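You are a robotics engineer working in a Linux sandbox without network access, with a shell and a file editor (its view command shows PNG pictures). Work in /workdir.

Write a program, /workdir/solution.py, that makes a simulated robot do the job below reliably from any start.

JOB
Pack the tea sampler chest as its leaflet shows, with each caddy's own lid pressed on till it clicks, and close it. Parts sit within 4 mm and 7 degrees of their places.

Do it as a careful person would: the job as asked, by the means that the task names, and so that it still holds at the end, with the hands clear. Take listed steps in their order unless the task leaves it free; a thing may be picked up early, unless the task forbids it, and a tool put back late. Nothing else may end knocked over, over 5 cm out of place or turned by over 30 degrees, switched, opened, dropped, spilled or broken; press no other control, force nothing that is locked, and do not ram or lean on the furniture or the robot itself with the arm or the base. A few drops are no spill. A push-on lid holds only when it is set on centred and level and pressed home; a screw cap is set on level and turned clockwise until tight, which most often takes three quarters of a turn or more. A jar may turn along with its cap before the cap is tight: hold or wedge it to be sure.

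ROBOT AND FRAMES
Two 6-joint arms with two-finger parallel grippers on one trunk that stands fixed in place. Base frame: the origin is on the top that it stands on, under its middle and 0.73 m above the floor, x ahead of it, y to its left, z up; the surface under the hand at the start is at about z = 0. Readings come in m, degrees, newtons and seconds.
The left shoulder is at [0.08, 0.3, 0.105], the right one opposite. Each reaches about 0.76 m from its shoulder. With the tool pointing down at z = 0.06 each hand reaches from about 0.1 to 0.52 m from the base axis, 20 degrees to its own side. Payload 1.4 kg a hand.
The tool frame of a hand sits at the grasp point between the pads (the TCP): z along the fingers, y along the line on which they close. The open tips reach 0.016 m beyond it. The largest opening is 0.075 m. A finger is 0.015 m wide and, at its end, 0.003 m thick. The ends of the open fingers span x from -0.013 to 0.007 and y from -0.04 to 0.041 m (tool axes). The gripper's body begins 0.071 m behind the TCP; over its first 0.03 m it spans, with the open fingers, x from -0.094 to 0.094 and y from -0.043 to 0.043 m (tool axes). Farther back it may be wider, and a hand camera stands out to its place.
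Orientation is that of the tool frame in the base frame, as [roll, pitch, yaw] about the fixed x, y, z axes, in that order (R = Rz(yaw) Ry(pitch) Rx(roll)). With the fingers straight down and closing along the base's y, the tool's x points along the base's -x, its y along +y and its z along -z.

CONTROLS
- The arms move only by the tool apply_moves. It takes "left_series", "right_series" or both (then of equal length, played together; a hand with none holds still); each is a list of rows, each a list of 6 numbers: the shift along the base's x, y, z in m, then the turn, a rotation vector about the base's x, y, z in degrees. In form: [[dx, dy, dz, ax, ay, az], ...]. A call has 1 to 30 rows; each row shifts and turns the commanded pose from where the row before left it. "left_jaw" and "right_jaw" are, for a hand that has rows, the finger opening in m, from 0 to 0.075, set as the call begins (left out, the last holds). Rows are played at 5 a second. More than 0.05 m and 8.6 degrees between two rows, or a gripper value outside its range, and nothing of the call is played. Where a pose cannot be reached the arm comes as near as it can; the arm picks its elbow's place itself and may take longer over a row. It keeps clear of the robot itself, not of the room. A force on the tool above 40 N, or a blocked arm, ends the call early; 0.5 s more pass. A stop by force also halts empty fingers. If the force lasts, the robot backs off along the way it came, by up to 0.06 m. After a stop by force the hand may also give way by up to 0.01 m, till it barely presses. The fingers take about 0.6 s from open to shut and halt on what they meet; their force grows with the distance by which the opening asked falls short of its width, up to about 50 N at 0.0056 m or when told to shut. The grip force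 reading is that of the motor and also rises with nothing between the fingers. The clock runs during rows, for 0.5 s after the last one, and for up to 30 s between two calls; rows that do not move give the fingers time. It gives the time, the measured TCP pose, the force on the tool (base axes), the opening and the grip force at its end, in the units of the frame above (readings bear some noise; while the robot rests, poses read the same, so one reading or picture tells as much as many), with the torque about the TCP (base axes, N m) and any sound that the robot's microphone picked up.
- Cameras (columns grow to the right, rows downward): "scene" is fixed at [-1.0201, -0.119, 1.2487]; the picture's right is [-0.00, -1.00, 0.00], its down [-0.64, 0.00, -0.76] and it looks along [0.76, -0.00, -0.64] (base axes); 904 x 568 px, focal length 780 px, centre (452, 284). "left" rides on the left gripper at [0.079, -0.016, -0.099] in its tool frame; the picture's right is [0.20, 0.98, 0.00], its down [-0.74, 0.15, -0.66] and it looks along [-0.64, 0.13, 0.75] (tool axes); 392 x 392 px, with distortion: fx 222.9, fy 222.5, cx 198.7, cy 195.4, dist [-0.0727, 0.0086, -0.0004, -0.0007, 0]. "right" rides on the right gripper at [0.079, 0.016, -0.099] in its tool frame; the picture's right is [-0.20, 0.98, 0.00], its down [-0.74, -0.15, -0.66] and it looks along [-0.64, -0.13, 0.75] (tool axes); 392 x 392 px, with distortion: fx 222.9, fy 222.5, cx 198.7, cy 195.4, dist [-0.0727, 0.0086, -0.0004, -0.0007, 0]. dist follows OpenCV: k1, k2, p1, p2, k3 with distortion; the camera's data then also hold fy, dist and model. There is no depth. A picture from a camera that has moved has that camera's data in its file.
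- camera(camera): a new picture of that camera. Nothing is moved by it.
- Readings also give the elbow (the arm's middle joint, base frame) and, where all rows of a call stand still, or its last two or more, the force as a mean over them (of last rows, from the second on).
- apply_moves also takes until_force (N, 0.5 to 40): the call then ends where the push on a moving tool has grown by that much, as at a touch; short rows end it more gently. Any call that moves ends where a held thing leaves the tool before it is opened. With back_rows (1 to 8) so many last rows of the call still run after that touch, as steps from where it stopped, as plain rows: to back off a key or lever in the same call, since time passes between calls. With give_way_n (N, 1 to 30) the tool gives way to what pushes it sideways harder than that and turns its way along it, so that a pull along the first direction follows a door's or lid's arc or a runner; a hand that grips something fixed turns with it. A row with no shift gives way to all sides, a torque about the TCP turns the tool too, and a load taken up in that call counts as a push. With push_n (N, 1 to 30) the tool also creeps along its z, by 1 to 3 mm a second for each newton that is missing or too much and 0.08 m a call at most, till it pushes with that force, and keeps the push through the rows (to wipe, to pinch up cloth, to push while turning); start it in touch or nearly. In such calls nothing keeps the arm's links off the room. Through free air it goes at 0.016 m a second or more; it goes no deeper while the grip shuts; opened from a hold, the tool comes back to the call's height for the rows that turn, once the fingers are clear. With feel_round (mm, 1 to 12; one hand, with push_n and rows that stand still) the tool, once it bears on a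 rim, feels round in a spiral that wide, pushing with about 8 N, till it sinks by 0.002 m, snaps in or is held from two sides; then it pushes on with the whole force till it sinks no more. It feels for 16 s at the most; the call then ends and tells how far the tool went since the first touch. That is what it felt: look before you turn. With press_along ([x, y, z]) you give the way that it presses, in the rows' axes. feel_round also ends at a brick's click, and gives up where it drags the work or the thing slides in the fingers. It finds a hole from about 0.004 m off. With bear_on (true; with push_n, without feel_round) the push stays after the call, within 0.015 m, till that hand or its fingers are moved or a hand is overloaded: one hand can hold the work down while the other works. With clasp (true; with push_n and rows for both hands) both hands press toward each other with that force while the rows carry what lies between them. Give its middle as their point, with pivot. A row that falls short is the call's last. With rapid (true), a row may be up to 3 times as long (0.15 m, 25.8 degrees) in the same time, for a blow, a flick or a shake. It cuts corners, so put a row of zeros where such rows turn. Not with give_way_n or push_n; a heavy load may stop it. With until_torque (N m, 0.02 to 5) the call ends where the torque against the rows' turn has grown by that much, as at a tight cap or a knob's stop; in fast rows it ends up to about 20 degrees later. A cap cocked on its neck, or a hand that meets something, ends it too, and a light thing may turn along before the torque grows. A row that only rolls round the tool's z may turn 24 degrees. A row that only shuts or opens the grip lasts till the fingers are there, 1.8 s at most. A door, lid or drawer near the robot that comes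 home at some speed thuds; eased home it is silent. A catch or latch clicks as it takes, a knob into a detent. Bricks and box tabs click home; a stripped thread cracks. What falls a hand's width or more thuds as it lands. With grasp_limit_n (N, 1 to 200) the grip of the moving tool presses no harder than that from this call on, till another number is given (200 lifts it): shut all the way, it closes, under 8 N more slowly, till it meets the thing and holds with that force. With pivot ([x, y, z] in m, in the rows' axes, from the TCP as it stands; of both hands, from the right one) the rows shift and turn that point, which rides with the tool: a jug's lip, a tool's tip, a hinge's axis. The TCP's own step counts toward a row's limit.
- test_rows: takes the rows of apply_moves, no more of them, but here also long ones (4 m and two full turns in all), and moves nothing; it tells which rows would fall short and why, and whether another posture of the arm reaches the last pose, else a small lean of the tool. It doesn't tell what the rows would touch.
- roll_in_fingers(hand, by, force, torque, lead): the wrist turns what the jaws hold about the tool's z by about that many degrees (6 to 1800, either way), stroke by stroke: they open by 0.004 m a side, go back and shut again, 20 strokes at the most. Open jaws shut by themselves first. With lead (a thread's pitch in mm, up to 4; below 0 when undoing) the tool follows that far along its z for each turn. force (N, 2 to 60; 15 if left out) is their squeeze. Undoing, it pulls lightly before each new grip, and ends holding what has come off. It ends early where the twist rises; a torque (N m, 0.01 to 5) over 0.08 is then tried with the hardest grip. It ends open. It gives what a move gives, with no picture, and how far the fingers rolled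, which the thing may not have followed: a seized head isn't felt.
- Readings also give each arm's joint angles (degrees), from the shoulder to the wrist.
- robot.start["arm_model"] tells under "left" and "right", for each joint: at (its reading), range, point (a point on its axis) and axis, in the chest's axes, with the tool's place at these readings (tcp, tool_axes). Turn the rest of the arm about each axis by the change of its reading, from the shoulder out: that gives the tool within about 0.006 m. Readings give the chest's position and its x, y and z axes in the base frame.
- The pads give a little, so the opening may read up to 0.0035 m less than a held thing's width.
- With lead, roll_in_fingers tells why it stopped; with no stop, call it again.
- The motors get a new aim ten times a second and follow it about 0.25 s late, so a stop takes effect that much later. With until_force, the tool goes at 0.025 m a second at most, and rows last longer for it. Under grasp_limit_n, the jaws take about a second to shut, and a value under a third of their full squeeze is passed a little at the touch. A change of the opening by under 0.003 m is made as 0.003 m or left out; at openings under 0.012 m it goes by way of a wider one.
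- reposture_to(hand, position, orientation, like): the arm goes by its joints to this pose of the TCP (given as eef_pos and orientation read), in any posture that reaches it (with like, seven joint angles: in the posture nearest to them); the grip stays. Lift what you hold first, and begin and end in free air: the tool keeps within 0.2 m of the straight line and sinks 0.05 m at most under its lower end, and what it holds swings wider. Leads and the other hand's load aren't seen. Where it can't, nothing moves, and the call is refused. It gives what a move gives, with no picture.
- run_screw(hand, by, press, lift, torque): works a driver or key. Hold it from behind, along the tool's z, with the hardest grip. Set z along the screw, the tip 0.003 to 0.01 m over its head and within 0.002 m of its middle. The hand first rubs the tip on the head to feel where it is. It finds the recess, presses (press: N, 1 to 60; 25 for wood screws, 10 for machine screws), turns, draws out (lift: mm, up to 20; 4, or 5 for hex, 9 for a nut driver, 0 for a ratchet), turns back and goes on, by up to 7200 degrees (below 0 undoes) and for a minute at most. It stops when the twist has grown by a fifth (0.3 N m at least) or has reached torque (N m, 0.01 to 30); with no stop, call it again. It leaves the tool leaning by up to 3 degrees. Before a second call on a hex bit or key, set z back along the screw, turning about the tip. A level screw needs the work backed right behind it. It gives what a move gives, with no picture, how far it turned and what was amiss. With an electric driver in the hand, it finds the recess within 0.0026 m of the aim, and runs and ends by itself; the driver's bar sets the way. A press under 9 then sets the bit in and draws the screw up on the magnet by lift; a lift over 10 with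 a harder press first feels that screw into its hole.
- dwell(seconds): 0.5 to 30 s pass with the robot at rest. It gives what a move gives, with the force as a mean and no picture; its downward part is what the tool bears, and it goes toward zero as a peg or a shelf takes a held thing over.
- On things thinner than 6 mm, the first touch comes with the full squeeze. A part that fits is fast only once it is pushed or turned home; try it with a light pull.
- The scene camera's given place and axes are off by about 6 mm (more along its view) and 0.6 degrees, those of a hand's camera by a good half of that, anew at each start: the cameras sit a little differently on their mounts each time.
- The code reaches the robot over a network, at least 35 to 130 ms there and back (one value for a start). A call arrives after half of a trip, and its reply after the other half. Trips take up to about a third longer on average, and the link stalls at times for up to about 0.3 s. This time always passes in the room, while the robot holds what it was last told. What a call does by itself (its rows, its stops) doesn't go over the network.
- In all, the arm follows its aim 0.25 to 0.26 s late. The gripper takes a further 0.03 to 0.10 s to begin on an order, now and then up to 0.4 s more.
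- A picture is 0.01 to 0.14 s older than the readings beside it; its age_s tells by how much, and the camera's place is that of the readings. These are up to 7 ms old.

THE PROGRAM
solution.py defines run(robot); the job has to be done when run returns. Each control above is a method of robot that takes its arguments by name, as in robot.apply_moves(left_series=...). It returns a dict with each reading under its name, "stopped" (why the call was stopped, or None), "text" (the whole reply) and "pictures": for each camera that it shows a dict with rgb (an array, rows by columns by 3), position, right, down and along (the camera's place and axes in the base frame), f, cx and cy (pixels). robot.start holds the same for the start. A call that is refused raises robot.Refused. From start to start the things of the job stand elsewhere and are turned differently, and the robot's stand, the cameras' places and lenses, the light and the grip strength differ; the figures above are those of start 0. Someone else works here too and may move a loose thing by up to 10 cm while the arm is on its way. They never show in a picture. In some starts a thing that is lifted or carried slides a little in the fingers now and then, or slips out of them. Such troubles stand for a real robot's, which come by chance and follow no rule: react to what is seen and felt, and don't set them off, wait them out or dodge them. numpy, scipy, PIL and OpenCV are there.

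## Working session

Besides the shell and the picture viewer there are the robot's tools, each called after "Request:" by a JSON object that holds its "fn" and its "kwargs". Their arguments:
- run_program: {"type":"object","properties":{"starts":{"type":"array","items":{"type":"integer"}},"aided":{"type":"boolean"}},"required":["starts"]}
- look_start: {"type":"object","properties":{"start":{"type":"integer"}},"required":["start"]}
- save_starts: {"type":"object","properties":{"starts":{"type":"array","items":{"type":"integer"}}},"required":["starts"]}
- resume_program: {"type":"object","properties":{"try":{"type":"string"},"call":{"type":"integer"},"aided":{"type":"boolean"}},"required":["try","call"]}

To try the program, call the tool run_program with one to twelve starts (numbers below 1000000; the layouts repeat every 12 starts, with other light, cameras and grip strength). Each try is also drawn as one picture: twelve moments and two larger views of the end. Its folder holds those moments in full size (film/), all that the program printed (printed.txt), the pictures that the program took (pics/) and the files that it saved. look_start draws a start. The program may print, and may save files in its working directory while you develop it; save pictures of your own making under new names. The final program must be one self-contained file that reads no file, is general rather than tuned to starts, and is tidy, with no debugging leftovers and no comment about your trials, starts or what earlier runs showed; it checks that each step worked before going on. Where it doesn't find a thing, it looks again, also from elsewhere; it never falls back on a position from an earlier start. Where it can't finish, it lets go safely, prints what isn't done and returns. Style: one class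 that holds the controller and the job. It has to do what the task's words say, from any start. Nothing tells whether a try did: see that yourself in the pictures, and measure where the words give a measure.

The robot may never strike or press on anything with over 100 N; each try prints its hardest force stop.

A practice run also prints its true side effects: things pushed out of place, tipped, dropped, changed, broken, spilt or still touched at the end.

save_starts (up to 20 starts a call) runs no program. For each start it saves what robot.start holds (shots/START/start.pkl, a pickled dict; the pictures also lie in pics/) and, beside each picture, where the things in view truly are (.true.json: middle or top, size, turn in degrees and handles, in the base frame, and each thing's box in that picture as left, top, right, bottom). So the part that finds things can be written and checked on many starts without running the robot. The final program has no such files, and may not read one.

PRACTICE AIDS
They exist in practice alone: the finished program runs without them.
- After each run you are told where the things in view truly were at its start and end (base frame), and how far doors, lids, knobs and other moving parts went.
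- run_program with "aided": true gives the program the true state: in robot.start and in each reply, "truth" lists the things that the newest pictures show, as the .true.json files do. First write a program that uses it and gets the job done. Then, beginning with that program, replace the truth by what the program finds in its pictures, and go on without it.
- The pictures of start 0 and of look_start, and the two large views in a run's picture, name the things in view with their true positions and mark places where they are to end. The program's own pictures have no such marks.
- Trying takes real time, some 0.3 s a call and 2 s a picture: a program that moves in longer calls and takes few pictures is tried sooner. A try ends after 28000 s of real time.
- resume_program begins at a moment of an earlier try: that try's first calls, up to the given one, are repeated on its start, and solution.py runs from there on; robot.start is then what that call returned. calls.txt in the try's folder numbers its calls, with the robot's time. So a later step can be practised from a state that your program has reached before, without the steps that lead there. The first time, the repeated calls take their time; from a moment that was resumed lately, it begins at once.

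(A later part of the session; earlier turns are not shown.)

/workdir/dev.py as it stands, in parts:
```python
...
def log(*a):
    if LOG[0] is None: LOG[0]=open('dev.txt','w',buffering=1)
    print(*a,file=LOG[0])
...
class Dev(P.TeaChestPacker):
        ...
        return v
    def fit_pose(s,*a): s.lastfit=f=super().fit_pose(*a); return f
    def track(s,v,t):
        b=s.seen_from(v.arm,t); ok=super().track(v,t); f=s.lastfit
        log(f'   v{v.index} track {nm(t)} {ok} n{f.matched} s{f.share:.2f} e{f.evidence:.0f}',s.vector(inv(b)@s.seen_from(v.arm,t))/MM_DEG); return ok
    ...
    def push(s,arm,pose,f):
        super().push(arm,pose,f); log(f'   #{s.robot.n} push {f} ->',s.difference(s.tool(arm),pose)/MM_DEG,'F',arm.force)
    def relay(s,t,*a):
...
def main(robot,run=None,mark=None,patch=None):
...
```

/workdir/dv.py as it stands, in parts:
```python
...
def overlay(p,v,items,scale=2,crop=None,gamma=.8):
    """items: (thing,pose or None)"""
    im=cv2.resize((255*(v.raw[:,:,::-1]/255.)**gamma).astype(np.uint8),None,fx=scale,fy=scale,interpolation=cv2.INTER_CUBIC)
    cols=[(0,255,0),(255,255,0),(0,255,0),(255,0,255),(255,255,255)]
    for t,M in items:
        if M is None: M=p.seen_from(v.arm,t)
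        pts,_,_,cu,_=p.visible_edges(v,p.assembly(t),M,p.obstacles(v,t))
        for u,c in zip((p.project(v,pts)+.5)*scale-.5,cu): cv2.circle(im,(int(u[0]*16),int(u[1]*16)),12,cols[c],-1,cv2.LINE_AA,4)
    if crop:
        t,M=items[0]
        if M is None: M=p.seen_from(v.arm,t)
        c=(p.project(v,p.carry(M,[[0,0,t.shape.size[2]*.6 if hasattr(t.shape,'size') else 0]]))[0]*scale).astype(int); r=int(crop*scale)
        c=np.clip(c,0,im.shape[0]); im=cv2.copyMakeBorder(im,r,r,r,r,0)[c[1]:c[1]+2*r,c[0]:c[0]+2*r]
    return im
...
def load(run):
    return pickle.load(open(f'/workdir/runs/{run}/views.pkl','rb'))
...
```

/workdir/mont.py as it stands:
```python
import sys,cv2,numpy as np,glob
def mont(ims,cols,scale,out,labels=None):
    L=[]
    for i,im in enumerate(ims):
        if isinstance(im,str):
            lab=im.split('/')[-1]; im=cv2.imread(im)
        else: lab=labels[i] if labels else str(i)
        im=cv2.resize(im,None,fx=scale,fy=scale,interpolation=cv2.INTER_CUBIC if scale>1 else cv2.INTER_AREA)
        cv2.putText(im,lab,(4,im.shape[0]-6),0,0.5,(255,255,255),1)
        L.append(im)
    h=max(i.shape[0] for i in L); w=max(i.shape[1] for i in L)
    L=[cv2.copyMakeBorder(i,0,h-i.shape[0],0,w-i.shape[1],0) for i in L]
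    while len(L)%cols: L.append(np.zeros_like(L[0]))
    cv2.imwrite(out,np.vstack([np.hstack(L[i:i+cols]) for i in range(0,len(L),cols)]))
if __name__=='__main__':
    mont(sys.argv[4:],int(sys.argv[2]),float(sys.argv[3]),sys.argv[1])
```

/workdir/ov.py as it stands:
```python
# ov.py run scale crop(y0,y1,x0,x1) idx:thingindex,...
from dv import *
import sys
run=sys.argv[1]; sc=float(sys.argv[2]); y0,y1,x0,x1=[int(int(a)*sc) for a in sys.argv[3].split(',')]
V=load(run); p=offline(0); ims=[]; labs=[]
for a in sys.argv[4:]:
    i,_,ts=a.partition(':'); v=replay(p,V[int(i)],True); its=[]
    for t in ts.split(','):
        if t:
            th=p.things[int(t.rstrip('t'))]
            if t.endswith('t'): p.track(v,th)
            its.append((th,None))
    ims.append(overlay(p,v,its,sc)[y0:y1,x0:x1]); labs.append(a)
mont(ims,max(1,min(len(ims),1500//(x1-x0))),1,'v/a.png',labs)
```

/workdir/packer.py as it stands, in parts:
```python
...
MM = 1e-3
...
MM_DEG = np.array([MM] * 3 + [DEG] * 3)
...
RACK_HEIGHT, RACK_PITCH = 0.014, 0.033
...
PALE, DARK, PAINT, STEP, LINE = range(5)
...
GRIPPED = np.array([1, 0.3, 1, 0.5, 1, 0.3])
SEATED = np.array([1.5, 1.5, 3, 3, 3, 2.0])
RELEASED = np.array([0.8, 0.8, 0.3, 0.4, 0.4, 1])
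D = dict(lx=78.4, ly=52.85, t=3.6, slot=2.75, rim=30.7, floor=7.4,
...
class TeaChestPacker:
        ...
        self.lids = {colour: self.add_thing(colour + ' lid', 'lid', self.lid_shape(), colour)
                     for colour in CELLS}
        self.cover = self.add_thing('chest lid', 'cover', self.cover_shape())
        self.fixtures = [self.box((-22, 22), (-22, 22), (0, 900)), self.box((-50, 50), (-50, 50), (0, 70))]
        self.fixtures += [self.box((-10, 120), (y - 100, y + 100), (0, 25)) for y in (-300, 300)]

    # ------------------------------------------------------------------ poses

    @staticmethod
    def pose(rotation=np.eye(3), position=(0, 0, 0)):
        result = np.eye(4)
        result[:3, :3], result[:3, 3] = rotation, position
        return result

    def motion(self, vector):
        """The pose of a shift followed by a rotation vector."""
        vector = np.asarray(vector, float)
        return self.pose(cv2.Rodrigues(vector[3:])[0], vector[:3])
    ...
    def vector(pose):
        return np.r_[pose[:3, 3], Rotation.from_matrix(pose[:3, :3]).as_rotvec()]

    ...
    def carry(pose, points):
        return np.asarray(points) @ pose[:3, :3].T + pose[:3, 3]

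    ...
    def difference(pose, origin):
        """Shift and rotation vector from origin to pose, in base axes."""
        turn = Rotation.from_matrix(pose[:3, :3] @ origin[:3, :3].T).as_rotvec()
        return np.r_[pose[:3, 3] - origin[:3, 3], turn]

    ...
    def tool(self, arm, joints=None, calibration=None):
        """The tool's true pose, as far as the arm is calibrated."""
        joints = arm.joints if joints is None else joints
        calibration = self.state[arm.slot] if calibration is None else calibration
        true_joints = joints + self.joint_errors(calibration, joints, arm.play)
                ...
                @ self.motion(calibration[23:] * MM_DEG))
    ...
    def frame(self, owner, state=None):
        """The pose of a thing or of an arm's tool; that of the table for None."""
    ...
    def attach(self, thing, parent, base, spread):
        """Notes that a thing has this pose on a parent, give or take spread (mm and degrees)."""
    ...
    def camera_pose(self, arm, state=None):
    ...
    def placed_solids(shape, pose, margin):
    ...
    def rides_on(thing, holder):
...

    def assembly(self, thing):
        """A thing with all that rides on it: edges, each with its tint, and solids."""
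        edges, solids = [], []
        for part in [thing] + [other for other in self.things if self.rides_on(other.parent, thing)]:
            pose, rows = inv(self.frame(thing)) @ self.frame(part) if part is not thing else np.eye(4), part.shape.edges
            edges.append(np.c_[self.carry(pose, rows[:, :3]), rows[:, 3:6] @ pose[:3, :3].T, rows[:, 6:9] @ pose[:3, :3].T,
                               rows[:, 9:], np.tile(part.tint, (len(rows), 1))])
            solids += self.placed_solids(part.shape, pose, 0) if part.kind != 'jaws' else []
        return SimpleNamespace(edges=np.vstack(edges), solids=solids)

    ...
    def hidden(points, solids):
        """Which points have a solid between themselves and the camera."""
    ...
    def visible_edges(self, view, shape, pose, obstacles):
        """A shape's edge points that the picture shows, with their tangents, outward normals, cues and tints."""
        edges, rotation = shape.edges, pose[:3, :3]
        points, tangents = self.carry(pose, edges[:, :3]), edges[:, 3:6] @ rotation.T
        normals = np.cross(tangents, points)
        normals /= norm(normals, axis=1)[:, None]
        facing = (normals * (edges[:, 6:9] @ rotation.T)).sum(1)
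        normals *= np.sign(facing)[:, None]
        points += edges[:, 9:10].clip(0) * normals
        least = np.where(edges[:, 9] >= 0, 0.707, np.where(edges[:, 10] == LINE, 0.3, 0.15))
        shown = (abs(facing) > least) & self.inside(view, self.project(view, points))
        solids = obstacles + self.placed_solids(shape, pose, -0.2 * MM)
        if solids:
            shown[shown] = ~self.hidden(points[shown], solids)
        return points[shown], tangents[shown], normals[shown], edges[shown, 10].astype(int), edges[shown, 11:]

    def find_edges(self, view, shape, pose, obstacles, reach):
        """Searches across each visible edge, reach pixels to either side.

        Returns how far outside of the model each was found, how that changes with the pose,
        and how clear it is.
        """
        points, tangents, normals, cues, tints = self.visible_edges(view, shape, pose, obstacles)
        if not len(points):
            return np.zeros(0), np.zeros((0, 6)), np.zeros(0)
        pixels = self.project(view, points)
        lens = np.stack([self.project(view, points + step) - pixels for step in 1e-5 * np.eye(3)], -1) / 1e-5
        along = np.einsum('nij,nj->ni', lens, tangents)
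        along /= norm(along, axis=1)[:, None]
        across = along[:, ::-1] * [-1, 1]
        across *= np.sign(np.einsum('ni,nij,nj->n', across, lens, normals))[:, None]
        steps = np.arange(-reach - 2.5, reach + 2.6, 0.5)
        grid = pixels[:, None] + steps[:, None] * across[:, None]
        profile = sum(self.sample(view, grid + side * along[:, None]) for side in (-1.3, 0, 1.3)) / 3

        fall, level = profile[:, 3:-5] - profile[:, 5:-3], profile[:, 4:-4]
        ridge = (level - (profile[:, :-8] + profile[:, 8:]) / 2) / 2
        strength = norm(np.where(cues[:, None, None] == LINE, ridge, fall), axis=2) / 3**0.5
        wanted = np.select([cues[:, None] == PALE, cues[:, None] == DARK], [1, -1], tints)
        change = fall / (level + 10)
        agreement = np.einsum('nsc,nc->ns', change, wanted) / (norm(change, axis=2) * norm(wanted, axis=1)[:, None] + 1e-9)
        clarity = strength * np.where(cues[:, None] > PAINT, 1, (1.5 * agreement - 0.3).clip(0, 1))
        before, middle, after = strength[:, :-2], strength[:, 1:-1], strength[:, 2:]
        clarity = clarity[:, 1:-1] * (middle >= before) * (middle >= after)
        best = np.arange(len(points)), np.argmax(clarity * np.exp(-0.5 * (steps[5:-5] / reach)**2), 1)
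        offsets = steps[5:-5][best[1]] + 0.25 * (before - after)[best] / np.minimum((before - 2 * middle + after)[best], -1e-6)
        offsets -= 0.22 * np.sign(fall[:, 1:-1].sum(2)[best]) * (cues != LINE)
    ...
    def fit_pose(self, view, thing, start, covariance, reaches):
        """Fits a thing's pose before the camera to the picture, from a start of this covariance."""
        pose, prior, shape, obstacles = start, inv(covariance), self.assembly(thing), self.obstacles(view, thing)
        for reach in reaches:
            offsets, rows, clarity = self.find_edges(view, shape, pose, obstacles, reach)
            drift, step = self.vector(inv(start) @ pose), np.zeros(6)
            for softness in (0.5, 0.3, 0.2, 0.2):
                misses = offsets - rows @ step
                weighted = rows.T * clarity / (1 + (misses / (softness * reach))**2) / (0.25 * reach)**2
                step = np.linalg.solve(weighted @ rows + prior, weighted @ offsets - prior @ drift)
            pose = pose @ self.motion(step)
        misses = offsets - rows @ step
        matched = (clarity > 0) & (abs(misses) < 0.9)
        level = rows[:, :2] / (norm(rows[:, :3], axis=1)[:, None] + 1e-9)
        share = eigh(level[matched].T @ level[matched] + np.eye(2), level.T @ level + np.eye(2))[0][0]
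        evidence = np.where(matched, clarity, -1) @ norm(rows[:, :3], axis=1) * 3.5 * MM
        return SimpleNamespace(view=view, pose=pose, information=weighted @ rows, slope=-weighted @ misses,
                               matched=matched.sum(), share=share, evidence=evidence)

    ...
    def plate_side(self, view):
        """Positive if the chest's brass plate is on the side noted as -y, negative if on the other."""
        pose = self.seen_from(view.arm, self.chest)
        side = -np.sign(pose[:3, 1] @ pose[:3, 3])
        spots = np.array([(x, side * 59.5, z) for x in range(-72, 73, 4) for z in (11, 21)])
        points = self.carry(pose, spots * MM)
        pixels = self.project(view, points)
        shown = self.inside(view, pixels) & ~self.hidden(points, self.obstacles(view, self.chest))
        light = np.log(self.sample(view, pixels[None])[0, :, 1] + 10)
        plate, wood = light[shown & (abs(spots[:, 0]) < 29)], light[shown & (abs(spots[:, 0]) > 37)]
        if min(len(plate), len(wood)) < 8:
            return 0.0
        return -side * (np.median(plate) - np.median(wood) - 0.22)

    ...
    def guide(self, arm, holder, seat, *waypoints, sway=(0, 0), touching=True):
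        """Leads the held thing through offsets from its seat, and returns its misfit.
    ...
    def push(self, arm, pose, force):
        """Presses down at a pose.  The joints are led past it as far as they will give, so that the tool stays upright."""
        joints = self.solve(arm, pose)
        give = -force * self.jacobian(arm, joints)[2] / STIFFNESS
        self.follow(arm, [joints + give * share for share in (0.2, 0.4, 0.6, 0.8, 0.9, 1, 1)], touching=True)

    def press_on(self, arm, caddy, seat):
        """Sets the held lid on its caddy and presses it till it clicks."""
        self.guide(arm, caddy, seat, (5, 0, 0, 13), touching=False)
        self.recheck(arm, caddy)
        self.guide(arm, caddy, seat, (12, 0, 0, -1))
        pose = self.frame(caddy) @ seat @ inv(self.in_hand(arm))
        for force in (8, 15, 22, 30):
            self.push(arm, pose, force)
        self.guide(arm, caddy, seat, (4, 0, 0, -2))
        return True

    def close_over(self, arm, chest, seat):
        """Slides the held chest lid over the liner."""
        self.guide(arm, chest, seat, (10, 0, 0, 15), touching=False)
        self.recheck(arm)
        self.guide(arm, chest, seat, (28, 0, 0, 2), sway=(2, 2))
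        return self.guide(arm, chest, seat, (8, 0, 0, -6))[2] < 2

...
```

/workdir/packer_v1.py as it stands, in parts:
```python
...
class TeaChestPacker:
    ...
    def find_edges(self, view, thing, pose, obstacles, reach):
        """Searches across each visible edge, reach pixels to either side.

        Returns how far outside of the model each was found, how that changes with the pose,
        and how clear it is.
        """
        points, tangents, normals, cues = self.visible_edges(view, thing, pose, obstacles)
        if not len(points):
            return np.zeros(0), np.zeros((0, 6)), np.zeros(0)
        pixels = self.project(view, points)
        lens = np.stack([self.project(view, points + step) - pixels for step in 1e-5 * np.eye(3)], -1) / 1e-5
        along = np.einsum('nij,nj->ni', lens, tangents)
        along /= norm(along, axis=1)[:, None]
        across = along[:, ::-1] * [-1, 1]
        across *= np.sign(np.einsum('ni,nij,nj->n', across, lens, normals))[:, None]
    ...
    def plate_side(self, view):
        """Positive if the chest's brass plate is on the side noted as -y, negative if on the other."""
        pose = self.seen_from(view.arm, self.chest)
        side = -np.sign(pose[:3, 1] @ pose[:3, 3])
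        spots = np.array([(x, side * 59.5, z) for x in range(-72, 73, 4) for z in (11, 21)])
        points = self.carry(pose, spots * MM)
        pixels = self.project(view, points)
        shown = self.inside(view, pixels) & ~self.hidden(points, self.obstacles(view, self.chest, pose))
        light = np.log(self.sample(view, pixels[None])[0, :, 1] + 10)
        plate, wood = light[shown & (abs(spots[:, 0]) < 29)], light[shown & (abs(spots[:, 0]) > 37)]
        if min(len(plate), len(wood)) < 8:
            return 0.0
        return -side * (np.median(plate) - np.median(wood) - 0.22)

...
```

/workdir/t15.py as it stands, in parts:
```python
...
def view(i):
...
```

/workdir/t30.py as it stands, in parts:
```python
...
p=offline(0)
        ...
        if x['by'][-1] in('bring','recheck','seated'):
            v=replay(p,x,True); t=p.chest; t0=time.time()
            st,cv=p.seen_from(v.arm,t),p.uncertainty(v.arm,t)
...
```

```bash
cd /workdir && python - <<'E'
s=open('packer.py').read()
old=s[s.index("    def assembly(self, thing):"):s.index("    @staticmethod\n    def hidden(")]
new='''    def parts(self, thing):
        """A thing and the dividers in it, which are fitted as one."""
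        return [thing] + [divider for divider in self.dividers if divider.parent is thing]

    def assembly(self, thing):
        """The shape of a thing together with its parts."""
        edges, solids = [thing.shape.edges], list(thing.shape.solids)
        for part in self.parts(thing)[1:]:
            pose, rows = inv(self.frame(thing)) @ self.frame(part), part.shape.edges
            edges.append(np.c_[self.carry(pose, rows[:, :3]), rows[:, 3:9] @ np.kron(np.eye(2), pose[:3, :3].T), rows[:, 9:]])
            solids += self.placed_solids(part.shape, pose, 0)
        return SimpleNamespace(edges=np.vstack(edges), solids=solids)

    def obstacles(self, view, thing, pose):
        """The solids, in the camera's frame, that may hide a thing at this pose."""
        solids, camera = [], self.camera_pose(view.arm)
        for other in self.things + [view.jaws]:
            if other.base is not None and not any(other is part for part in self.parts(thing)):
                origin = pose @ inv(self.frame(thing)) if self.rides_on(other, thing) else inv(camera)
                margin = {'jaws': 2, 'caddy': 1.5}.get(other.kind, 0.5) * MM
                solids += self.placed_solids(other.shape, origin @ self.frame(other), margin)
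        if thing.kind == 'divider' and thing.parent is None:
            solids.append(np.array([[0, 0, 1, -RACK_HEIGHT]]) @ camera)
        return solids

'''
s=s.replace(old,new)
s=s.replace("outward normals, cues and tints.","outward normals and cues.")
s=s.replace(", edges[shown, 10].astype(int), edges[shown, 11:]",", edges[shown, 10].astype(int)")
s=s.replace("def find_edges(self, view, shape, pose, obstacles, reach):","def find_edges(self, view, shape, tint, pose, obstacles, reach):")
s=s.replace("points, tangents, normals, cues, tints = self.visible_edges","points, tangents, normals, cues = self.visible_edges")
s=s.replace("wanted = np.select([cues[:, None] == PALE, cues[:, None] == DARK], [1, -1], tints)","wanted = np.array([np.ones(3), -np.ones(3), tint])[cues.clip(0, PAINT)]")
s=s.replace("""        pose, prior, shape, obstacles = start, inv(covariance), self.assembly(thing), self.obstacles(view, thing)
""","""        pose, prior = start, inv(covariance)
        shape, obstacles = self.assembly(thing), self.obstacles(view, thing, start)
""")
s=s.replace("self.find_edges(view, shape, pose, obstacles, reach)","self.find_edges(view, shape, thing.tint, pose, obstacles, reach)")
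s=s.replace("self.obstacles(view, self.chest))","self.obstacles(view, self.chest, pose))")
s=s.replace("SEATED = np.array([1.5, 1.5, 3, 3, 3, 2.0])","SEATED = np.array([1.5, 1.5, 0.1, 0.2, 0.2, 2])")
s=s.replace("RELEASED = np.array([0.8, 0.8, 0.3, 0.4, 0.4, 1])","RELEASED = np.array([0.8, 0.8, 0.2, 0.3, 0.3, 1])")
open('packer.py','w').write(s)
s=open('dv.py').read()
s=s.replace("pts,_,_,cu,_=p.visible_edges(v,p.assembly(t),M,p.obstacles(v,t))","pts,_,_,cu=p.visible_edges(v,p.assembly(t),M,p.obstacles(v,t,M))")
open('dv.py','w').write(s)
s=open('t30.py').read()
s=s.replace("t=p.chest;","t=p.chest; [p.attach(d,t,d.base,RELEASED) for d in p.dividers if d.parent is t];")
open('t30.py','w').write(s)
E
grep -n "best_fit" packer.py | head; python t30.py 014_start15
```

```text
842:    def best_fit(self, view, thing):
857:        fits = [fit for fit in (self.best_fit(view, thing) for view in views) if fit]
0 bring 6 n323 s0.93 e1530 n327 s0.93 [ 0.5  0.1 -0.4 -0.4  0.  -0. ] 0.13s
1 recheck 6 n304 s1.00 e1716 n304 s1.00 [ 0.2 -0.2  0.  -0.4 -0.1 -0. ] 0.10s
2 seated 7 n351 s0.94 e1830 n351 s0.94 [-0.6  2.3  0.2 -0.4  0.1  0.1] 0.11s
5 bring 7 n316 s0.84 e1439 n316 s0.84 [ 0.3 -0.1  0.5 -0.2  0.3 -0.1] 0.10s
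6 recheck 7 n273 s0.75 e1341 n274 s0.75 [ 0.1 -0.3  0.5 -0.1  0.3  0. ] 0.10s
7 seated 8 n305 s0.92 e1598 n304 s0.92 [ 0.4 -0.4  0.9 -0.1  0.4 -0.2] 0.10s
10 bring 8 n188 s0.71 e791 n188 s0.71 [ 1.4  0.6  0.7  0.6  0.  -0.1] 0.08s
```

```bash
cd /workdir && cat > solution.py <<'E'
from dev import *
def patch(p):
    for d in p.dividers:
        if d.parent is p.chest: p.attach(d,p.chest,d.base,RELEASED)
    st=p.steps
    p.steps=lambda: list(st())[:11]
def run(robot): main(robot,'014_start15','took green caddy',patch)
E
```

```text
(no output)
```

Request:
{"fn": "resume_program", "kwargs": {"try": "014_start15", "call": 202, "aided": true}}

```text
start 15: the program crashed; ended at 399 s after 0 calls; force stops 0; side effects: chest green is still touched; picture: runs/015_start15/film.png
truly, at the start (base frame, m): sampler chest middle [0.312, -0.278, 0.02], turned -34.0 degrees; long divider middle [0.153, -0.137, 0.022], turned -51.0 degrees; short divider middle [0.102, -0.179, 0.022], turned -51.0 degrees; short divider middle [0.127, -0.158, 0.022], turned -51.0 degrees; small red caddy middle [0.251, 0.024, 0.028], turned -50.0 degrees; small yellow caddy middle [0.283, -0.102, 0.028], turned -56.0 degrees; small green caddy middle [0.187, 0.094, 0.028], turned -25.0 degrees; small blue caddy middle [0.132, -0.012, 0.028], turned -26.0 degrees; small purple caddy middle [0.329, -0.041, 0.028], turned -64.0 degrees; small black caddy middle [0.209, -0.062, 0.028], turned -47.0 degrees; glazed chest lid middle [0.61, -0.311, 0.033], turned -38.0 degrees; red caddy lid middle [0.353, -0.554, 0.007], turned -38.0 degrees; yellow caddy lid middle [0.55, -0.501, 0.007], turned -69.0 degrees; green caddy lid middle [0.253, -0.416, 0.007], turned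 -64.0 degrees; blue caddy lid middle [0.489, -0.416, 0.007], turned -46.0 degrees; purple caddy lid middle [0.448, -0.463, 0.007], turned -69.0 degrees
truly, at the end (base frame, m): sampler chest middle [0.31, -0.277, 0.02], turned -35.0 degrees; long divider middle [0.311, -0.277, 0.023], turned 145.0 degrees; short divider middle [0.332, -0.292, 0.023], turned -125.0 degrees; short divider middle [0.29, -0.262, 0.023], turned -126.0 degrees; small red caddy middle [0.283, -0.227, 0.034], turned -125.0 degrees; small yellow caddy middle [0.328, -0.256, 0.034], turned -125.0 degrees; small green caddy middle [0.187, 0.095, 0.092], turned -25.0 degrees; small blue caddy middle [0.253, -0.268, 0.034], turned -37.0 degrees; small purple caddy middle [0.295, -0.297, 0.034], turned 145.0 degrees; small black caddy middle [0.337, -0.326, 0.034], turned -126.0 degrees; glazed chest lid middle [0.61, -0.311, 0.033], turned -38.0 degrees; red caddy lid middle [0.353, -0.554, 0.007], turned -38.0 degrees; yellow caddy lid middle [0.55, -0.501, 0.007], turned -69.0 degrees; green caddy lid middle [0.253, -0.416, 0.007], turned -64.0 degrees; blue caddy lid middle [0.489, -0.416, 0.007], turned -46.0 degrees; purple caddy lid middle [0.448, -0.463, 0.007], turned -69.0 degrees
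Traceback (most recent call last):
  File "solution.py", line 1, in <module>
    from dev import *
ModuleNotFoundError: No module named 'dev'
```

```bash
cd /workdir && cat > stub.sh <<'E'
#!/bin/bash
# stub.sh run mark 'patch body'
cat > /workdir/solution.py <<F
import sys; sys.path.insert(0,'/workdir')
from dev import *
def patch(p):
    ${3:-pass}
def run(robot): main(robot,'$1','$2',patch)
F
E
chmod +x stub.sh; ./stub.sh 014_start15 'took green caddy' "[p.attach(d,p.chest,d.base,RELEASED) for d in p.dividers]; st=p.steps; p.steps=lambda: list(st())[:11]"; cat solution.py
```

```text
import sys; sys.path.insert(0,'/workdir')
from dev import *
def patch(p):
    [p.attach(d,p.chest,d.base,RELEASED) for d in p.dividers]; st=p.steps; p.steps=lambda: list(st())[:11]
def run(robot): main(robot,'014_start15','took green caddy',patch)
```

Request:
{"fn": "resume_program", "kwargs": {"try": "014_start15", "call": 202, "aided": true}}

```text
start 15: the program ran to its end; ended at 493 s after 58 calls; force stops 0; side effects: none; picture: runs/016_start15/film.png
truly, at the start (base frame, m): sampler chest middle [0.312, -0.278, 0.02], turned -34.0 degrees; long divider middle [0.153, -0.137, 0.022], turned -51.0 degrees; short divider middle [0.102, -0.179, 0.022], turned -51.0 degrees; short divider middle [0.127, -0.158, 0.022], turned -51.0 degrees; small red caddy middle [0.251, 0.024, 0.028], turned -50.0 degrees; small yellow caddy middle [0.283, -0.102, 0.028], turned -56.0 degrees; small green caddy middle [0.187, 0.094, 0.028], turned -25.0 degrees; small blue caddy middle [0.132, -0.012, 0.028], turned -26.0 degrees; small purple caddy middle [0.329, -0.041, 0.028], turned -64.0 degrees; small black caddy middle [0.209, -0.062, 0.028], turned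 -47.0 degrees; glazed chest lid middle [0.61, -0.311, 0.033], turned -38.0 degrees; red caddy lid middle [0.353, -0.554, 0.007], turned -38.0 degrees; yellow caddy lid middle [0.55, -0.501, 0.007], turned -69.0 degrees; green caddy lid middle [0.253, -0.416, 0.007], turned -64.0 degrees; blue caddy lid middle [0.489, -0.416, 0.007], turned -46.0 degrees; purple caddy lid middle [0.448, -0.463, 0.007], turned -69.0 degrees
truly, at the end (base frame, m): sampler chest middle [0.31, -0.277, 0.02], turned -36.0 degrees; long divider middle [0.31, -0.277, 0.023], turned 145.0 degrees; short divider middle [0.331, -0.292, 0.023], turned -126.0 degrees; short divider middle [0.29, -0.262, 0.023], turned -126.0 degrees; small red caddy middle [0.286, -0.226, 0.034], turned -125.0 degrees; small yellow caddy middle [0.327, -0.256, 0.034], turned -126.0 degrees; small green caddy middle [0.366, -0.284, 0.034], turned -35.0 degrees; small blue caddy middle [0.253, -0.268, 0.034], turned -37.0 degrees; small purple caddy middle [0.295, -0.297, 0.034], turned 144.0 degrees; small black caddy middle [0.335, -0.328, 0.034], turned -126.0 degrees; glazed chest lid middle [0.61, -0.311, 0.033], turned -38.0 degrees; red caddy lid middle [0.286, -0.226, 0.059], turned 14.0 degrees; yellow caddy lid middle [0.327, -0.256, 0.059], turned -40.0 degrees; green caddy lid middle [0.253, -0.416, 0.007], turned -64.0 degrees; blue caddy lid middle [0.489, -0.416, 0.007], turned -46.0 degrees; purple caddy lid middle [0.448, -0.463, 0.007], turned -69.0 degrees
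DONE
```

```bash
cd /workdir && cut -c1-150 runs/016_start15/dev.txt | head -70
```

```text
   v0 track green caddy True n94 s0.91 e554 [ 0.8 -0.1  0.1 -0.  -0.4  0. ]
   v0 track chest True n184 s0.70 e748 [ 1.6  0.3  0.4  0.3 -0.1 -0.1]
   #205 to [ 0.  0. 40.] -> [ 0.1  0.5 39.7  0.   0.1  0.1] F [ 0.1  0.6 -0.1]
   v1 track green caddy True n57 s0.58 e102 [ 0.1 -0.1 -0.1 -0.1 -0.1  0. ]
   v1 track chest True n184 s0.81 e934 [ 0.2  0.3  0.1  0.2 -0.1 -0.1]
   #207 to [ 0.  0. 24.] -> [-0.6  0.8 23.2  0.3 -0.1 -0.1] F [ 1.8  0.4 -0.6]
   #208 to [0. 0. 2.] -> [-0.3  0.1  2.1  0.2 -0.2 -0.1] F [-0.1  0.5 -0.4]
   #210 jaw 48 -> 48.2 0.1
   v2 track chest True n191 s0.82 e1019 [-0.2 -0.4  0.1 -0.  -0.1  0. ]
   v2 track green caddy True n67 s0.77 e236 [-0.1 -0.1 -0.3 -0.1  0.   0.2]
== done 9 call 212 t 418 real 36
  plan right red lid (0, 34)
  plan right red lid (0, 34)
   v3 track red lid True n75 s0.93 e359 [-0.4  1.1  0.  -0.   0.  -9.9]
  plan right red lid (0, 33)
   v4 track red lid True n74 s0.91 e339 [-0.2 -0.3 -0.  -0.  -0.  -4.3]
   v5 track red lid True n61 s0.63 e247 [-0.2  0.2 -0.  -0.  -0.  -0.2]
   #220 jaw 0 -> 38.9 33.1
== took red lid call 221 t 431 real 56
   v6 track red lid True n29 s0.41 e-54 [-0.3  0.   0.2 -0.  -0.1 -0. ]
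   v6 track chest True n277 s0.90 e1318 [ 0.2  0.4  0.2 -0.1 -0.1 -0. ]
   v6 track red caddy True n26 s0.61 e79 [-0.1  0.2 -0.1 -0.  -0.1  0.3]
   #224 to [ 0.  0. 13.] -> [ 1.3 -0.3 13.4  0.   0.1 -0.2] F [-0.1 -0.2  0.5]
   v7 track red lid True n56 s0.85 e310 [ 0.  -0.   0.  -0.  -0.1  0. ]
   v7 track chest True n265 s0.92 e1351 [ 0.3 -0.1 -0.3  0.  -0.   0. ]
   v7 track red caddy True n16 s0.45 e-13 [ 0.2  0.1 -0.1 -0.  -0.1  0.2]
   #226 to [ 0.  0. -1.] -> [ 0.3 -0.9  0.4 -0.1  0.1 -0. ] F [ 1.7 -0.1  5. ]
  !! #227 t443.0 None {'heard': 'snap'}
   #227 push 8 -> [-0.  -0.5 -1.2 -0.3  0.2 -0.1] F [ 0.4 -0.4  9.1]
   #228 push 15 -> [ 0.  -0.2 -1.8 -0.3  0.2  0. ] F [ 1.6  0.1 15.9]
   #229 push 22 -> [-0.1 -0.3 -2.3 -0.2  0.2 -0.1] F [ 0.9 -1.4 22.1]
   #230 push 30 -> [-1.9 -1.1 -4.7 -0.3  0.8 -0.2] F [ 0.6 -0.1 27.8]
   #231 to [ 0.  0. -2.] -> [ 2.1 -0.3  0.4 -0.  -0.7  0. ] F [-0.1 -0.7 -0.5]
   #233 jaw 45 -> 44.6 0.0
   v8 track chest True n281 s0.85 e1217 [-0.  -0.   0.3 -0.   0.   0. ]
   v8 track red lid True n28 s0.44 e-57 [ 1.5 -0.5  0.  -0.   0.2 -0. ]
== done 10 call 235 t 454 real 116
  plan right yellow lid (20, 25)
  plan right yellow lid (20, 25)
   v9 track yellow lid True n63 s0.66 e252 [ 0.2  0.2 -0.3  0.   0.  11.1]
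  plan right yellow lid (20, 25)
   v10 track yellow lid True n65 s0.70 e268 [-0.  -0.3  0.1 -0.  -0.   4.2]
   v11 track yellow lid True n58 s0.57 e204 [ 0.2  0.1  0.1 -0.  -0.  -0.9]
   #244 jaw 0 -> 38.9 32.4
== took yellow lid call 245 t 468 real 140
   v12 track yellow lid True n51 s0.69 e219 [-0.6 -0.   0.1  0.  -0.1 -0. ]
   v12 track chest True n145 s0.81 e909 [-0.2  0.2  1.   0.1  0.  -0.1]
   v12 track yellow caddy True n42 s0.75 e149 [ 0.8 -0.2 -0.2 -0.   0.  -0.1]
   #248 to [ 0.  0. 13.] -> [-0.5 -0.2 11.3 -0.2  0.2  0.6] F [ 0.3 -0.1  0.1]
   v13 track yellow lid True n51 s0.75 e224 [-0.1  0.   0.1  0.  -0.  -0. ]
   v13 track chest True n146 s0.86 e1055 [-0.2  0.1  0.5  0.1  0.1  0. ]
   v13 track yellow caddy True n23 s0.73 e50 [ 0.3 -0.2 -0.1 -0.1  0.  -0.2]
   #250 to [ 0.  0. -1.] -> [ 0.5  0.1 -0.7  0.1  0.  -0.1] F [-0.2  1.2  3.1]
   #251 push 8 -> [-0.4  0.1 -1.7  0.2  0.3 -0.2] F [-0.2 -0.1  8.3]
  !! #252 t482.0 None {'heard': 'snap'}
   #252 push 15 -> [-1.7  0.2 -3.1  0.1  0.6 -0.1] F [ 1.3 -0.8 14.5]
   #253 push 22 -> [-3.9  0.3 -5.6 -0.1  1.4 -0. ] F [ 1.  -0.9 20.2]
   #254 push 30 -> [-6.2  0.3 -8.8 -0.   2.1 -0.1] F [ 1.8 -0.7 26.3]
   #255 to [ 0.  0. -2.] -> [ 0.7 -0.2  0.4 -0.1 -0.5 -0.1] F [ 0.4 -0.2 -0.7]
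   #257 jaw 45 -> 44.6 0.0
   v14 track chest True n121 s0.69 e567 [ 0.1 -0.2  0.6  0.   0.  -0. ]
   v14 track yellow lid True n44 s0.58 e144 [ 0.3 -0.9 -0.2  0.1  0.1 -0. ]
== done 11 call 259 t 492 real 196
```

```bash
cd /workdir && python - <<'E'
s=open('packer.py').read()
s=s.replace("""            drift, step = self.vector(inv(start) @ pose), np.zeros(6)
""","""            rows[:, 5] *= thing.kind != 'lid'
            drift, step = self.vector(inv(start) @ pose), np.zeros(6)
""")
old=s[s.index("        for force in (8, 15, 22, 30):"):s.index("    def close_over(")]
new='''        clicked = any(self.push(arm, pose, force) for force in (8, 13, 19, 26, 33))
        self.guide(arm, caddy, seat, (4, 0, 0, -2))
        return clicked

'''
s=s.replace(old,new)
s=s.replace("""(0.2, 0.4, 0.6, 0.8, 0.9, 1, 1)], touching=True)
""","""(0.2, 0.4, 0.6, 0.8, 0.9, 1, 1)], touching=True)
        return 'snap' in str(self.reply.get('heard'))
""")
open('packer.py','w').write(s)
s=open('dev.py').read()
s=s.replace("super().push(arm,pose,f); log(f'   #{s.robot.n} push {f} ->',s.difference(s.tool(arm),pose)/MM_DEG,'F',arm.force)","r=super().push(arm,pose,f); log(f'   #{s.robot.n} push {f} ->',s.difference(s.tool(arm),pose)/MM_DEG,'F',arm.force); return r")
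s=s.replace("def fit_pose(s,*a): s.lastfit=f=super().fit_pose(*a); return f","def fit_pose(s,*a): f=super().fit_pose(*a); s.fits=getattr(s,'fits',[])[-1:]+[f]; return f")
s=s.replace("f=s.lastfit","f=max(s.fits,key=lambda f:f.matched)")
open('dev.py','w').write(s)
E
./stub.sh 016_start15 'done 11' "st=p.steps; p.steps=lambda: list(st())[:16]"
```

```text
(no output)
```

Request:
{"fn": "resume_program", "kwargs": {"try": "016_start15", "call": 259, "aided": true}}

```text
start 15: the program ran to its end; ended at 753 s after 152 calls; force stops 0; side effects: chest cover is still touched; picture: runs/017_start15/film.png
truly, at the start (base frame, m): sampler chest middle [0.312, -0.278, 0.02], turned -34.0 degrees; long divider middle [0.153, -0.137, 0.022], turned -51.0 degrees; short divider middle [0.102, -0.179, 0.022], turned -51.0 degrees; short divider middle [0.127, -0.158, 0.022], turned -51.0 degrees; small red caddy middle [0.251, 0.024, 0.028], turned -50.0 degrees; small yellow caddy middle [0.283, -0.102, 0.028], turned -56.0 degrees; small green caddy middle [0.187, 0.094, 0.028], turned -25.0 degrees; small blue caddy middle [0.132, -0.012, 0.028], turned -26.0 degrees; small purple caddy middle [0.329, -0.041, 0.028], turned -64.0 degrees; small black caddy middle [0.209, -0.062, 0.028], turned -47.0 degrees; glazed chest lid middle [0.61, -0.311, 0.033], turned -38.0 degrees; red caddy lid middle [0.353, -0.554, 0.007], turned -38.0 degrees; yellow caddy lid middle [0.55, -0.501, 0.007], turned -69.0 degrees; green caddy lid middle [0.253, -0.416, 0.007], turned -64.0 degrees; blue caddy lid middle [0.489, -0.416, 0.007], turned -46.0 degrees; purple caddy lid middle [0.448, -0.463, 0.007], turned -69.0 degrees
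truly, at the end (base frame, m): sampler chest middle [0.31, -0.277, 0.02], turned -36.0 degrees; long divider middle [0.311, -0.277, 0.023], turned 145.0 degrees; short divider middle [0.332, -0.292, 0.023], turned -126.0 degrees; short divider middle [0.29, -0.262, 0.023], turned -126.0 degrees; small red caddy middle [0.286, -0.226, 0.034], turned -125.0 degrees; small yellow caddy middle [0.328, -0.256, 0.034], turned -126.0 degrees; small green caddy middle [0.368, -0.285, 0.034], turned -35.0 degrees; small blue caddy middle [0.253, -0.267, 0.034], turned -36.0 degrees; small purple caddy middle [0.294, -0.298, 0.034], turned 144.0 degrees; small black caddy middle [0.337, -0.327, 0.034], turned -125.0 degrees; glazed chest lid middle [0.32, -0.127, 0.107], turned 80.0 degrees; red caddy lid middle [0.286, -0.226, 0.059], turned 14.0 degrees; yellow caddy lid middle [0.328, -0.256, 0.059], turned -41.0 degrees; green caddy lid middle [0.368, -0.285, 0.059], turned -23.0 degrees; blue caddy lid middle [0.253, -0.267, 0.059], turned -62.0 degrees; purple caddy lid middle [0.294, -0.298, 0.059], turned -44.0 degrees
FAILED the chest cannot be found
```

```bash
cd /workdir && cut -c1-120 runs/017_start15/dev.txt | grep -v "plan\|jaw" | head -90
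```

```text
   v0 track green lid True n73 s0.88 e338 [-0.1 -0.2 -0.  -0.   0.   0.2]
   v1 track green lid True n66 s0.71 e306 [-0.1 -0.1  0.  -0.  -0.   0.1]
== took green lid call 266 t 503 real 15
   v2 track green lid True n49 s0.74 e220 [-0.4  0.   0.3 -0.   0.  -0. ]
   v2 track chest True n129 s0.54 e478 [ 0.7 -0.1 -0.8 -0.   0.  -0. ]
   v2 track green caddy True n30 s0.71 e113 [-0.2 -0.2  0.  -0.1 -0.1 -0.3]
   #269 to [ 0.  0. 13.] -> [ 0.3 -0.9 12.9 -0.1  0.3  0.1] F [ 1.4 -0.8  0.9]
   v3 track green lid True n56 s0.89 e310 [ 0.1 -0.  -0.  -0.  -0.   0. ]
   v3 track chest True n125 s0.78 e647 [ 0.2 -0.   0.  -0.   0.   0. ]
   v3 track green caddy False n12 s0.54 e13 [0. 0. 0. 0. 0. 0.]
   #271 to [ 0.  0. -1.] -> [-0.2  0.7  0.1  0.2  0.2 -0.2] F [0.  0.  2.3]
   #272 push 8 -> [-0.2  1.  -1.1  0.2  0.2 -0.2] F [ 0.3 -0.2  8.5]
  !! #273 t515.1 None {'heard': 'snap'}
   #273 push 13 -> [-0.3  1.1 -2.6  0.3  0.3 -0.3] F [-0.6 -0.4 12.7]
   #274 to [ 0.  0. -2.] -> [-0.2  0.4 -0.6  0.2  0.1  0.2] F [ 1.3  0.2 -0.3]
   v4 track chest True n162 s0.69 e689 [-0.1 -0.4 -0.  -0.1  0.1 -0. ]
   v4 track green lid True n54 s0.77 e223 [-0.4  0.7 -0.  -0.  -0.   0. ]
== done 12 call 278 t 520 real 59
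   v5 track blue lid True n74 s0.91 e356 [-1.1 -0.8 -0.2 -0.   0.   0.7]
   v6 track blue lid True n73 s0.88 e403 [ 0.1 -0.  -0.  -0.  -0.   0.1]
== took blue lid call 285 t 531 real 77
   v7 track blue lid True n48 s0.72 e211 [-0.3  0.   0.2 -0.   0.  -0. ]
   v7 track chest True n232 s0.83 e820 [-0.   0.1 -0.2  0.3 -0.1  0. ]
   v7 track blue caddy True n27 s0.66 e87 [ 0.6  0.2 -0.  -0.  -0.1  0.5]
   #288 to [ 0.  0. 13.] -> [-0.8  0.1 12.2 -0.2  0.1 -0. ] F [ 0.1 -1.1  1.2]
   v8 track blue lid True n47 s0.71 e188 [-0.  -0.   0.1 -0.   0.  -0. ]
   v8 track chest True n219 s0.80 e794 [-0.   0.3 -0.2  0.2 -0.   0.1]
   v8 track blue caddy False n19 s0.57 e50 [ 0.  0.  0.  0.  0. -0.]
   #290 to [ 0.  0. -1.] -> [ 0.3 -0.2  0.9 -0.  -0.2  0.4] F [ 0.4 -0.4  2.6]
   #291 push 8 -> [ 0.   0.  -0.   0.1 -0.1  0.1] F [1.  0.6 7.9]
  !! #292 t544.9 None {'heard': 'snap'}
   #292 push 13 -> [-0.1  0.3 -1.2  0.1  0.1 -0. ] F [ 0.2 -0.7 13. ]
   #293 to [ 0.  0. -2.] -> [-0.2  0.1 -0.4  0.1  0.  -0.1] F [1.8 0.9 3.5]
   v9 track chest True n229 s0.85 e803 [ 0.2 -0.4  0.1  0.2 -0.   0. ]
   v9 track blue lid True n48 s0.72 e150 [-0.3  0.1 -0.1 -0.   0.   0. ]
== done 13 call 297 t 550 real 125
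   v10 track purple lid True n74 s0.93 e335 [-0.6 -0.3  0.  -0.   0.   0.4]
   v11 track purple lid True n67 s0.76 e325 [-0.4 -0.2 -0.   0.  -0.   0.2]
== took purple lid call 304 t 562 real 145
   v12 track purple lid True n45 s0.66 e157 [-0.2  0.1 -0.1 -0.  -0.  -0. ]
   v12 track chest True n270 s0.93 e1307 [ 0.4 -0.1  0.3  0.7  0.1 -0.1]
   v12 track purple caddy True n26 s0.56 e56 [-0.4  0.4 -0.1 -0.  -0.1  0.5]
   #307 to [ 0.  0. 13.] -> [ 1.  -0.1 15.  -0.1 -0.4  0.1] F [1.1 0.2 0.2]
   v13 track purple lid True n48 s0.71 e202 [ 0.1  0.  -0.1 -0.  -0.1 -0. ]
   v13 track chest True n245 s0.86 e1175 [-0.1  0.7  0.4  0.4 -0.1 -0. ]
   v13 track purple caddy False n17 s0.38 e-2 [ 0.  0.  0. -0.  0. -0.]
   #309 to [ 0.  0. -1.] -> [-0.6  0.2  0.2  0.1 -0.1  0.1] F [-0.4  0.1  4.2]
   #310 push 8 -> [-0.6  0.3 -0.9  0.1  0.1 -0.3] F [-0.7  0.1  8.7]
  !! #311 t575.1 None {'heard': 'snap'}
   #311 push 13 -> [-0.3  0.4 -2.1  0.2  0.2 -0.2] F [ 0.2 -0.6 13.9]
   #312 to [ 0.  0. -2.] -> [-0.8 -0.5 -0.4 -0.1  0.2 -0.1] F [1.7 0.3 1.5]
   v14 track chest True n258 s0.87 e1106 [-0.2  0.1  0.5  0.7  0.   0. ]
   v14 track purple lid True n36 s0.52 e54 [-0.6  0.  -0.1 -0.   0.  -0. ]
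== done 14 call 316 t 580 real 198
   v15 track black lid True n74 s0.90 e284 [-0.3 -0.5 -0.1 -0.   0.   0.2]
   v16 track black lid True n71 s0.84 e304 [-0.1  0.  -0.  -0.   0.  -0. ]
== took black lid call 323 t 590 real 217
   v17 track black lid True n47 s0.71 e70 [-0.2  0.1 -0.  -0.   0.1 -0. ]
   v17 track chest True n159 s0.74 e645 [ 0.7  0.7 -0.4 -0.9 -0.2  0.1]
   v17 track black caddy True n33 s0.63 e101 [-0.4 -0.3  0.4  0.1 -0.  -0.2]
   #326 to [ 0.  0. 13.] -> [ 0.2 -0.7 13.5  0.2  0.2 -0.4] F [ 0.5 -0.8 -0.3]
   v18 track black lid True n53 s0.84 e135 [ 0.2 -0.  -0.1 -0.   0.  -0. ]
   v18 track chest True n178 s0.75 e960 [ 0.5 -0.7 -0.  -0.3 -0.2  0. ]
   v18 track black caddy True n21 s0.61 e58 [-0.1 -0.2  0.3  0.1 -0.  -0.1]
   #328 to [ 0.  0. -1.] -> [ 0.3 -0.6 -0.  -0.1 -0.2 -0.3] F [ 0.  -0.7  0.4]
   #329 push 8 -> [-0.1 -0.6 -1.8 -0.3  0.2  0.1] F [-0.9 -1.   8.6]
  !! #330 t602.7 None {'heard': 'snap'}
   #330 push 13 -> [ 0.1 -0.9 -3.3 -0.5  0.3 -0.1] F [ 0.9 -0.1 12.1]
   #331 to [ 0.  0. -2.] -> [ 0.3 -0.4 -1.4 -0.1 -0.3  0.5] F [1.9 0.2 0.8]
   v19 track chest True n170 s0.60 e701 [-0.5 -0.1  0.1 -0.2  0.1  0. ]
   v19 track black lid True n55 s0.72 e97 [-0.1 -0.5 -0.   0.1  0.1 -0. ]
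== done 15 call 335 t 608 real 269
   v20 track chest lid True n274 s0.89 e1273 [-0.3  0.2  1.1  0.1  0.   0. ]
   v21 track chest lid True n219 s0.75 e1178 [ 0.2 -0.6  0.2 -0.   0.  -0.1]
   v22 track chest lid True n260 s0.85 e1167 [ 0.3  1.1 -0.1  0.1  0.1 -0. ]
   v23 track chest lid True n226 s0.81 e1336 [ 0.1 -0.   0.2 -0.  -0.   0. ]
   v24 track chest lid True n269 s0.90 e1239 [-2.2 -1.2  0.6  0.  -0.   0.1]
   v25 track chest lid True n228 s0.80 e1300 [-0.1 -0.2 -0.2 -0.1  0.  -0. ]
== took chest lid call 359 t 637 real 318
   v26 track chest lid True n232 s0.85 e1464 [ 0.2  0.  -0.3 -0.1  0.1  0.1]
   v26 track chest False n0 s1.00 e0 [ 0.  0.  0. -0. -0.  0.]
   v26 search chest False 
   v27 search chest False 
   v28 search chest False 
   v29 search chest False 
   v30 search chest False 
   v31 search chest False 
   v32 search chest False 
   v33 search chest False 
   v34 search chest False 
```

```bash
cd /workdir && sed -n '/done 15/,/v26/p' runs/017_start15/dev.txt | cut -c1-120; python ov.py 017_start15 1.3 0,392,0,392 20:16 21:16 26:16
```

```text
== done 15 call 335 t 608 real 269
  plan right chest lid (35, 23)
  plan right chest lid (35, 23)
   v20 track chest lid True n274 s0.89 e1273 [-0.3  0.2  1.1  0.1  0.   0. ]
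   v21 track chest lid True n219 s0.75 e1178 [ 0.2 -0.6  0.2 -0.   0.  -0.1]
   #341 jaw 0 -> 13.0 49.2
   #342 jaw 40 -> 40.0 0.1
  plan right chest lid (30, 24)
  plan right chest lid (30, 24)
   v22 track chest lid True n260 s0.85 e1167 [ 0.3  1.1 -0.1  0.1  0.1 -0. ]
   v23 track chest lid True n226 s0.81 e1336 [ 0.1 -0.   0.2 -0.  -0.   0. ]
   #349 jaw 0 -> 13.0 48.8
   #350 jaw 40 -> 40.0 0.1
  plan right chest lid (35, 23)
  plan right chest lid (35, 23)
   v24 track chest lid True n269 s0.90 e1239 [-2.2 -1.2  0.6  0.  -0.   0.1]
   v25 track chest lid True n228 s0.80 e1300 [-0.1 -0.2 -0.2 -0.1  0.  -0. ]
   #358 jaw 0 -> 11.5 47.6
== took chest lid call 359 t 637 real 318
   v26 track chest lid True n232 s0.85 e1464 [ 0.2  0.  -0.3 -0.1  0.1  0.1]
```

View /workdir/v/a.png

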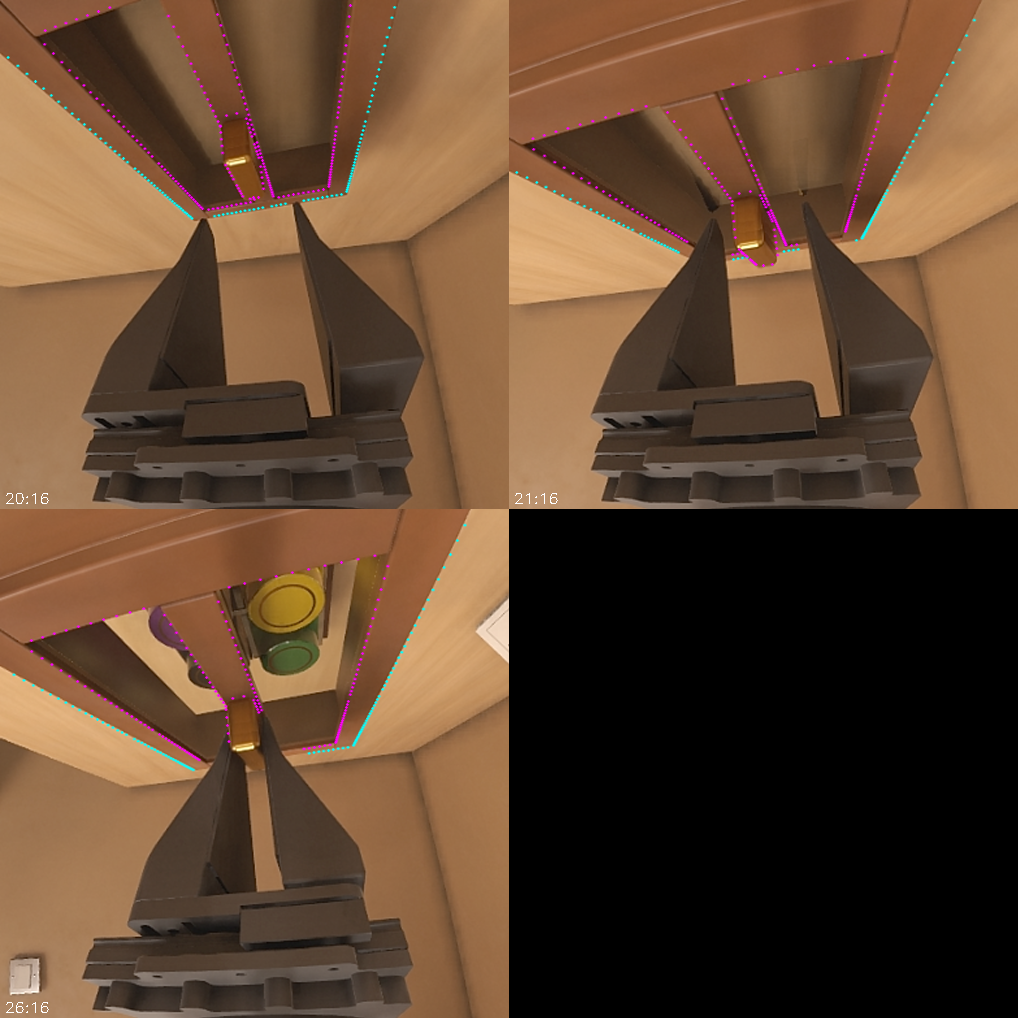

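```bash
cd /workdir && python - <<'E'
from dv import *
V=load('017_start15')
print([t for t in V[21]['truth'] if 'glazed' in t['name']])
ims=[]
for i in (20,21,23,25,26):
    im=V[i]['pic']['rgb'][70:230,130:260,::-1]; ims.append(cv2.resize((255*(im/255.)**.7).astype(np.uint8),None,fx=3,fy=3,interpolation=cv2.INTER_CUBIC))
mont(ims[1:],4,1,'v/a.png',['21','23','25','26'])
L=pickle.load(open('runs/017_start15/log.pkl','rb'))
for n,name,k,r in L:
    if 338<=n<=342 or 355<=n<=359: print(n,name,r.get('right_eef_pos'),r.get('right_ft_force'),r.get('right_finger_gap'),r.get('right_torque'))
E
```

```text
[{'name': 'glazed chest lid', 'centre': [0.61, -0.311, 0.033], 'size': [0.17, 0.119, 0.066], 'yaw': -38.0, 'tilt': 0, 'foot_top_z': [0.0, 0.066]}]
338 apply_moves [0.6086, -0.3048, 0.0931] [2.4, -0.1, 0.6] 0.0396 [0.02, 0.01, -0.01]
339 apply_moves [0.6092, -0.3062, 0.0657] [2.4, 0.2, -0.7] 0.0396 [0.01, 0.06, 0.01]
340 camera None None None None
341 apply_moves [0.6081, -0.3063, 0.0654] [2.3, 1.0, -0.5] 0.013 [-0.06, 0.01, 0.01]
342 apply_moves [0.6081, -0.3066, 0.0655] [2.1, 0.7, -0.5] 0.04 [0.02, 0.03, 0.01]
355 apply_moves [0.6061, -0.3038, 0.0642] [2.6, 0.5, 2.0] 0.04 [0.02, 0.05, 0.0]
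356 camera None None None None
357 apply_moves [0.6052, -0.3066, 0.0667] [-3.2, -0.5, -0.2] 0.04 [-0.01, 0.03, 0.02]
358 apply_moves [0.6057, -0.3067, 0.0678] [-2.7, -0.3, 0.6] 0.0115 [0.02, -0.11, 0.03]
359 apply_moves [0.6014, -0.307, 0.1118] [-3.1, -0.2, -3.3] 0.0115 [0.02, -0.03, -0.04]
```

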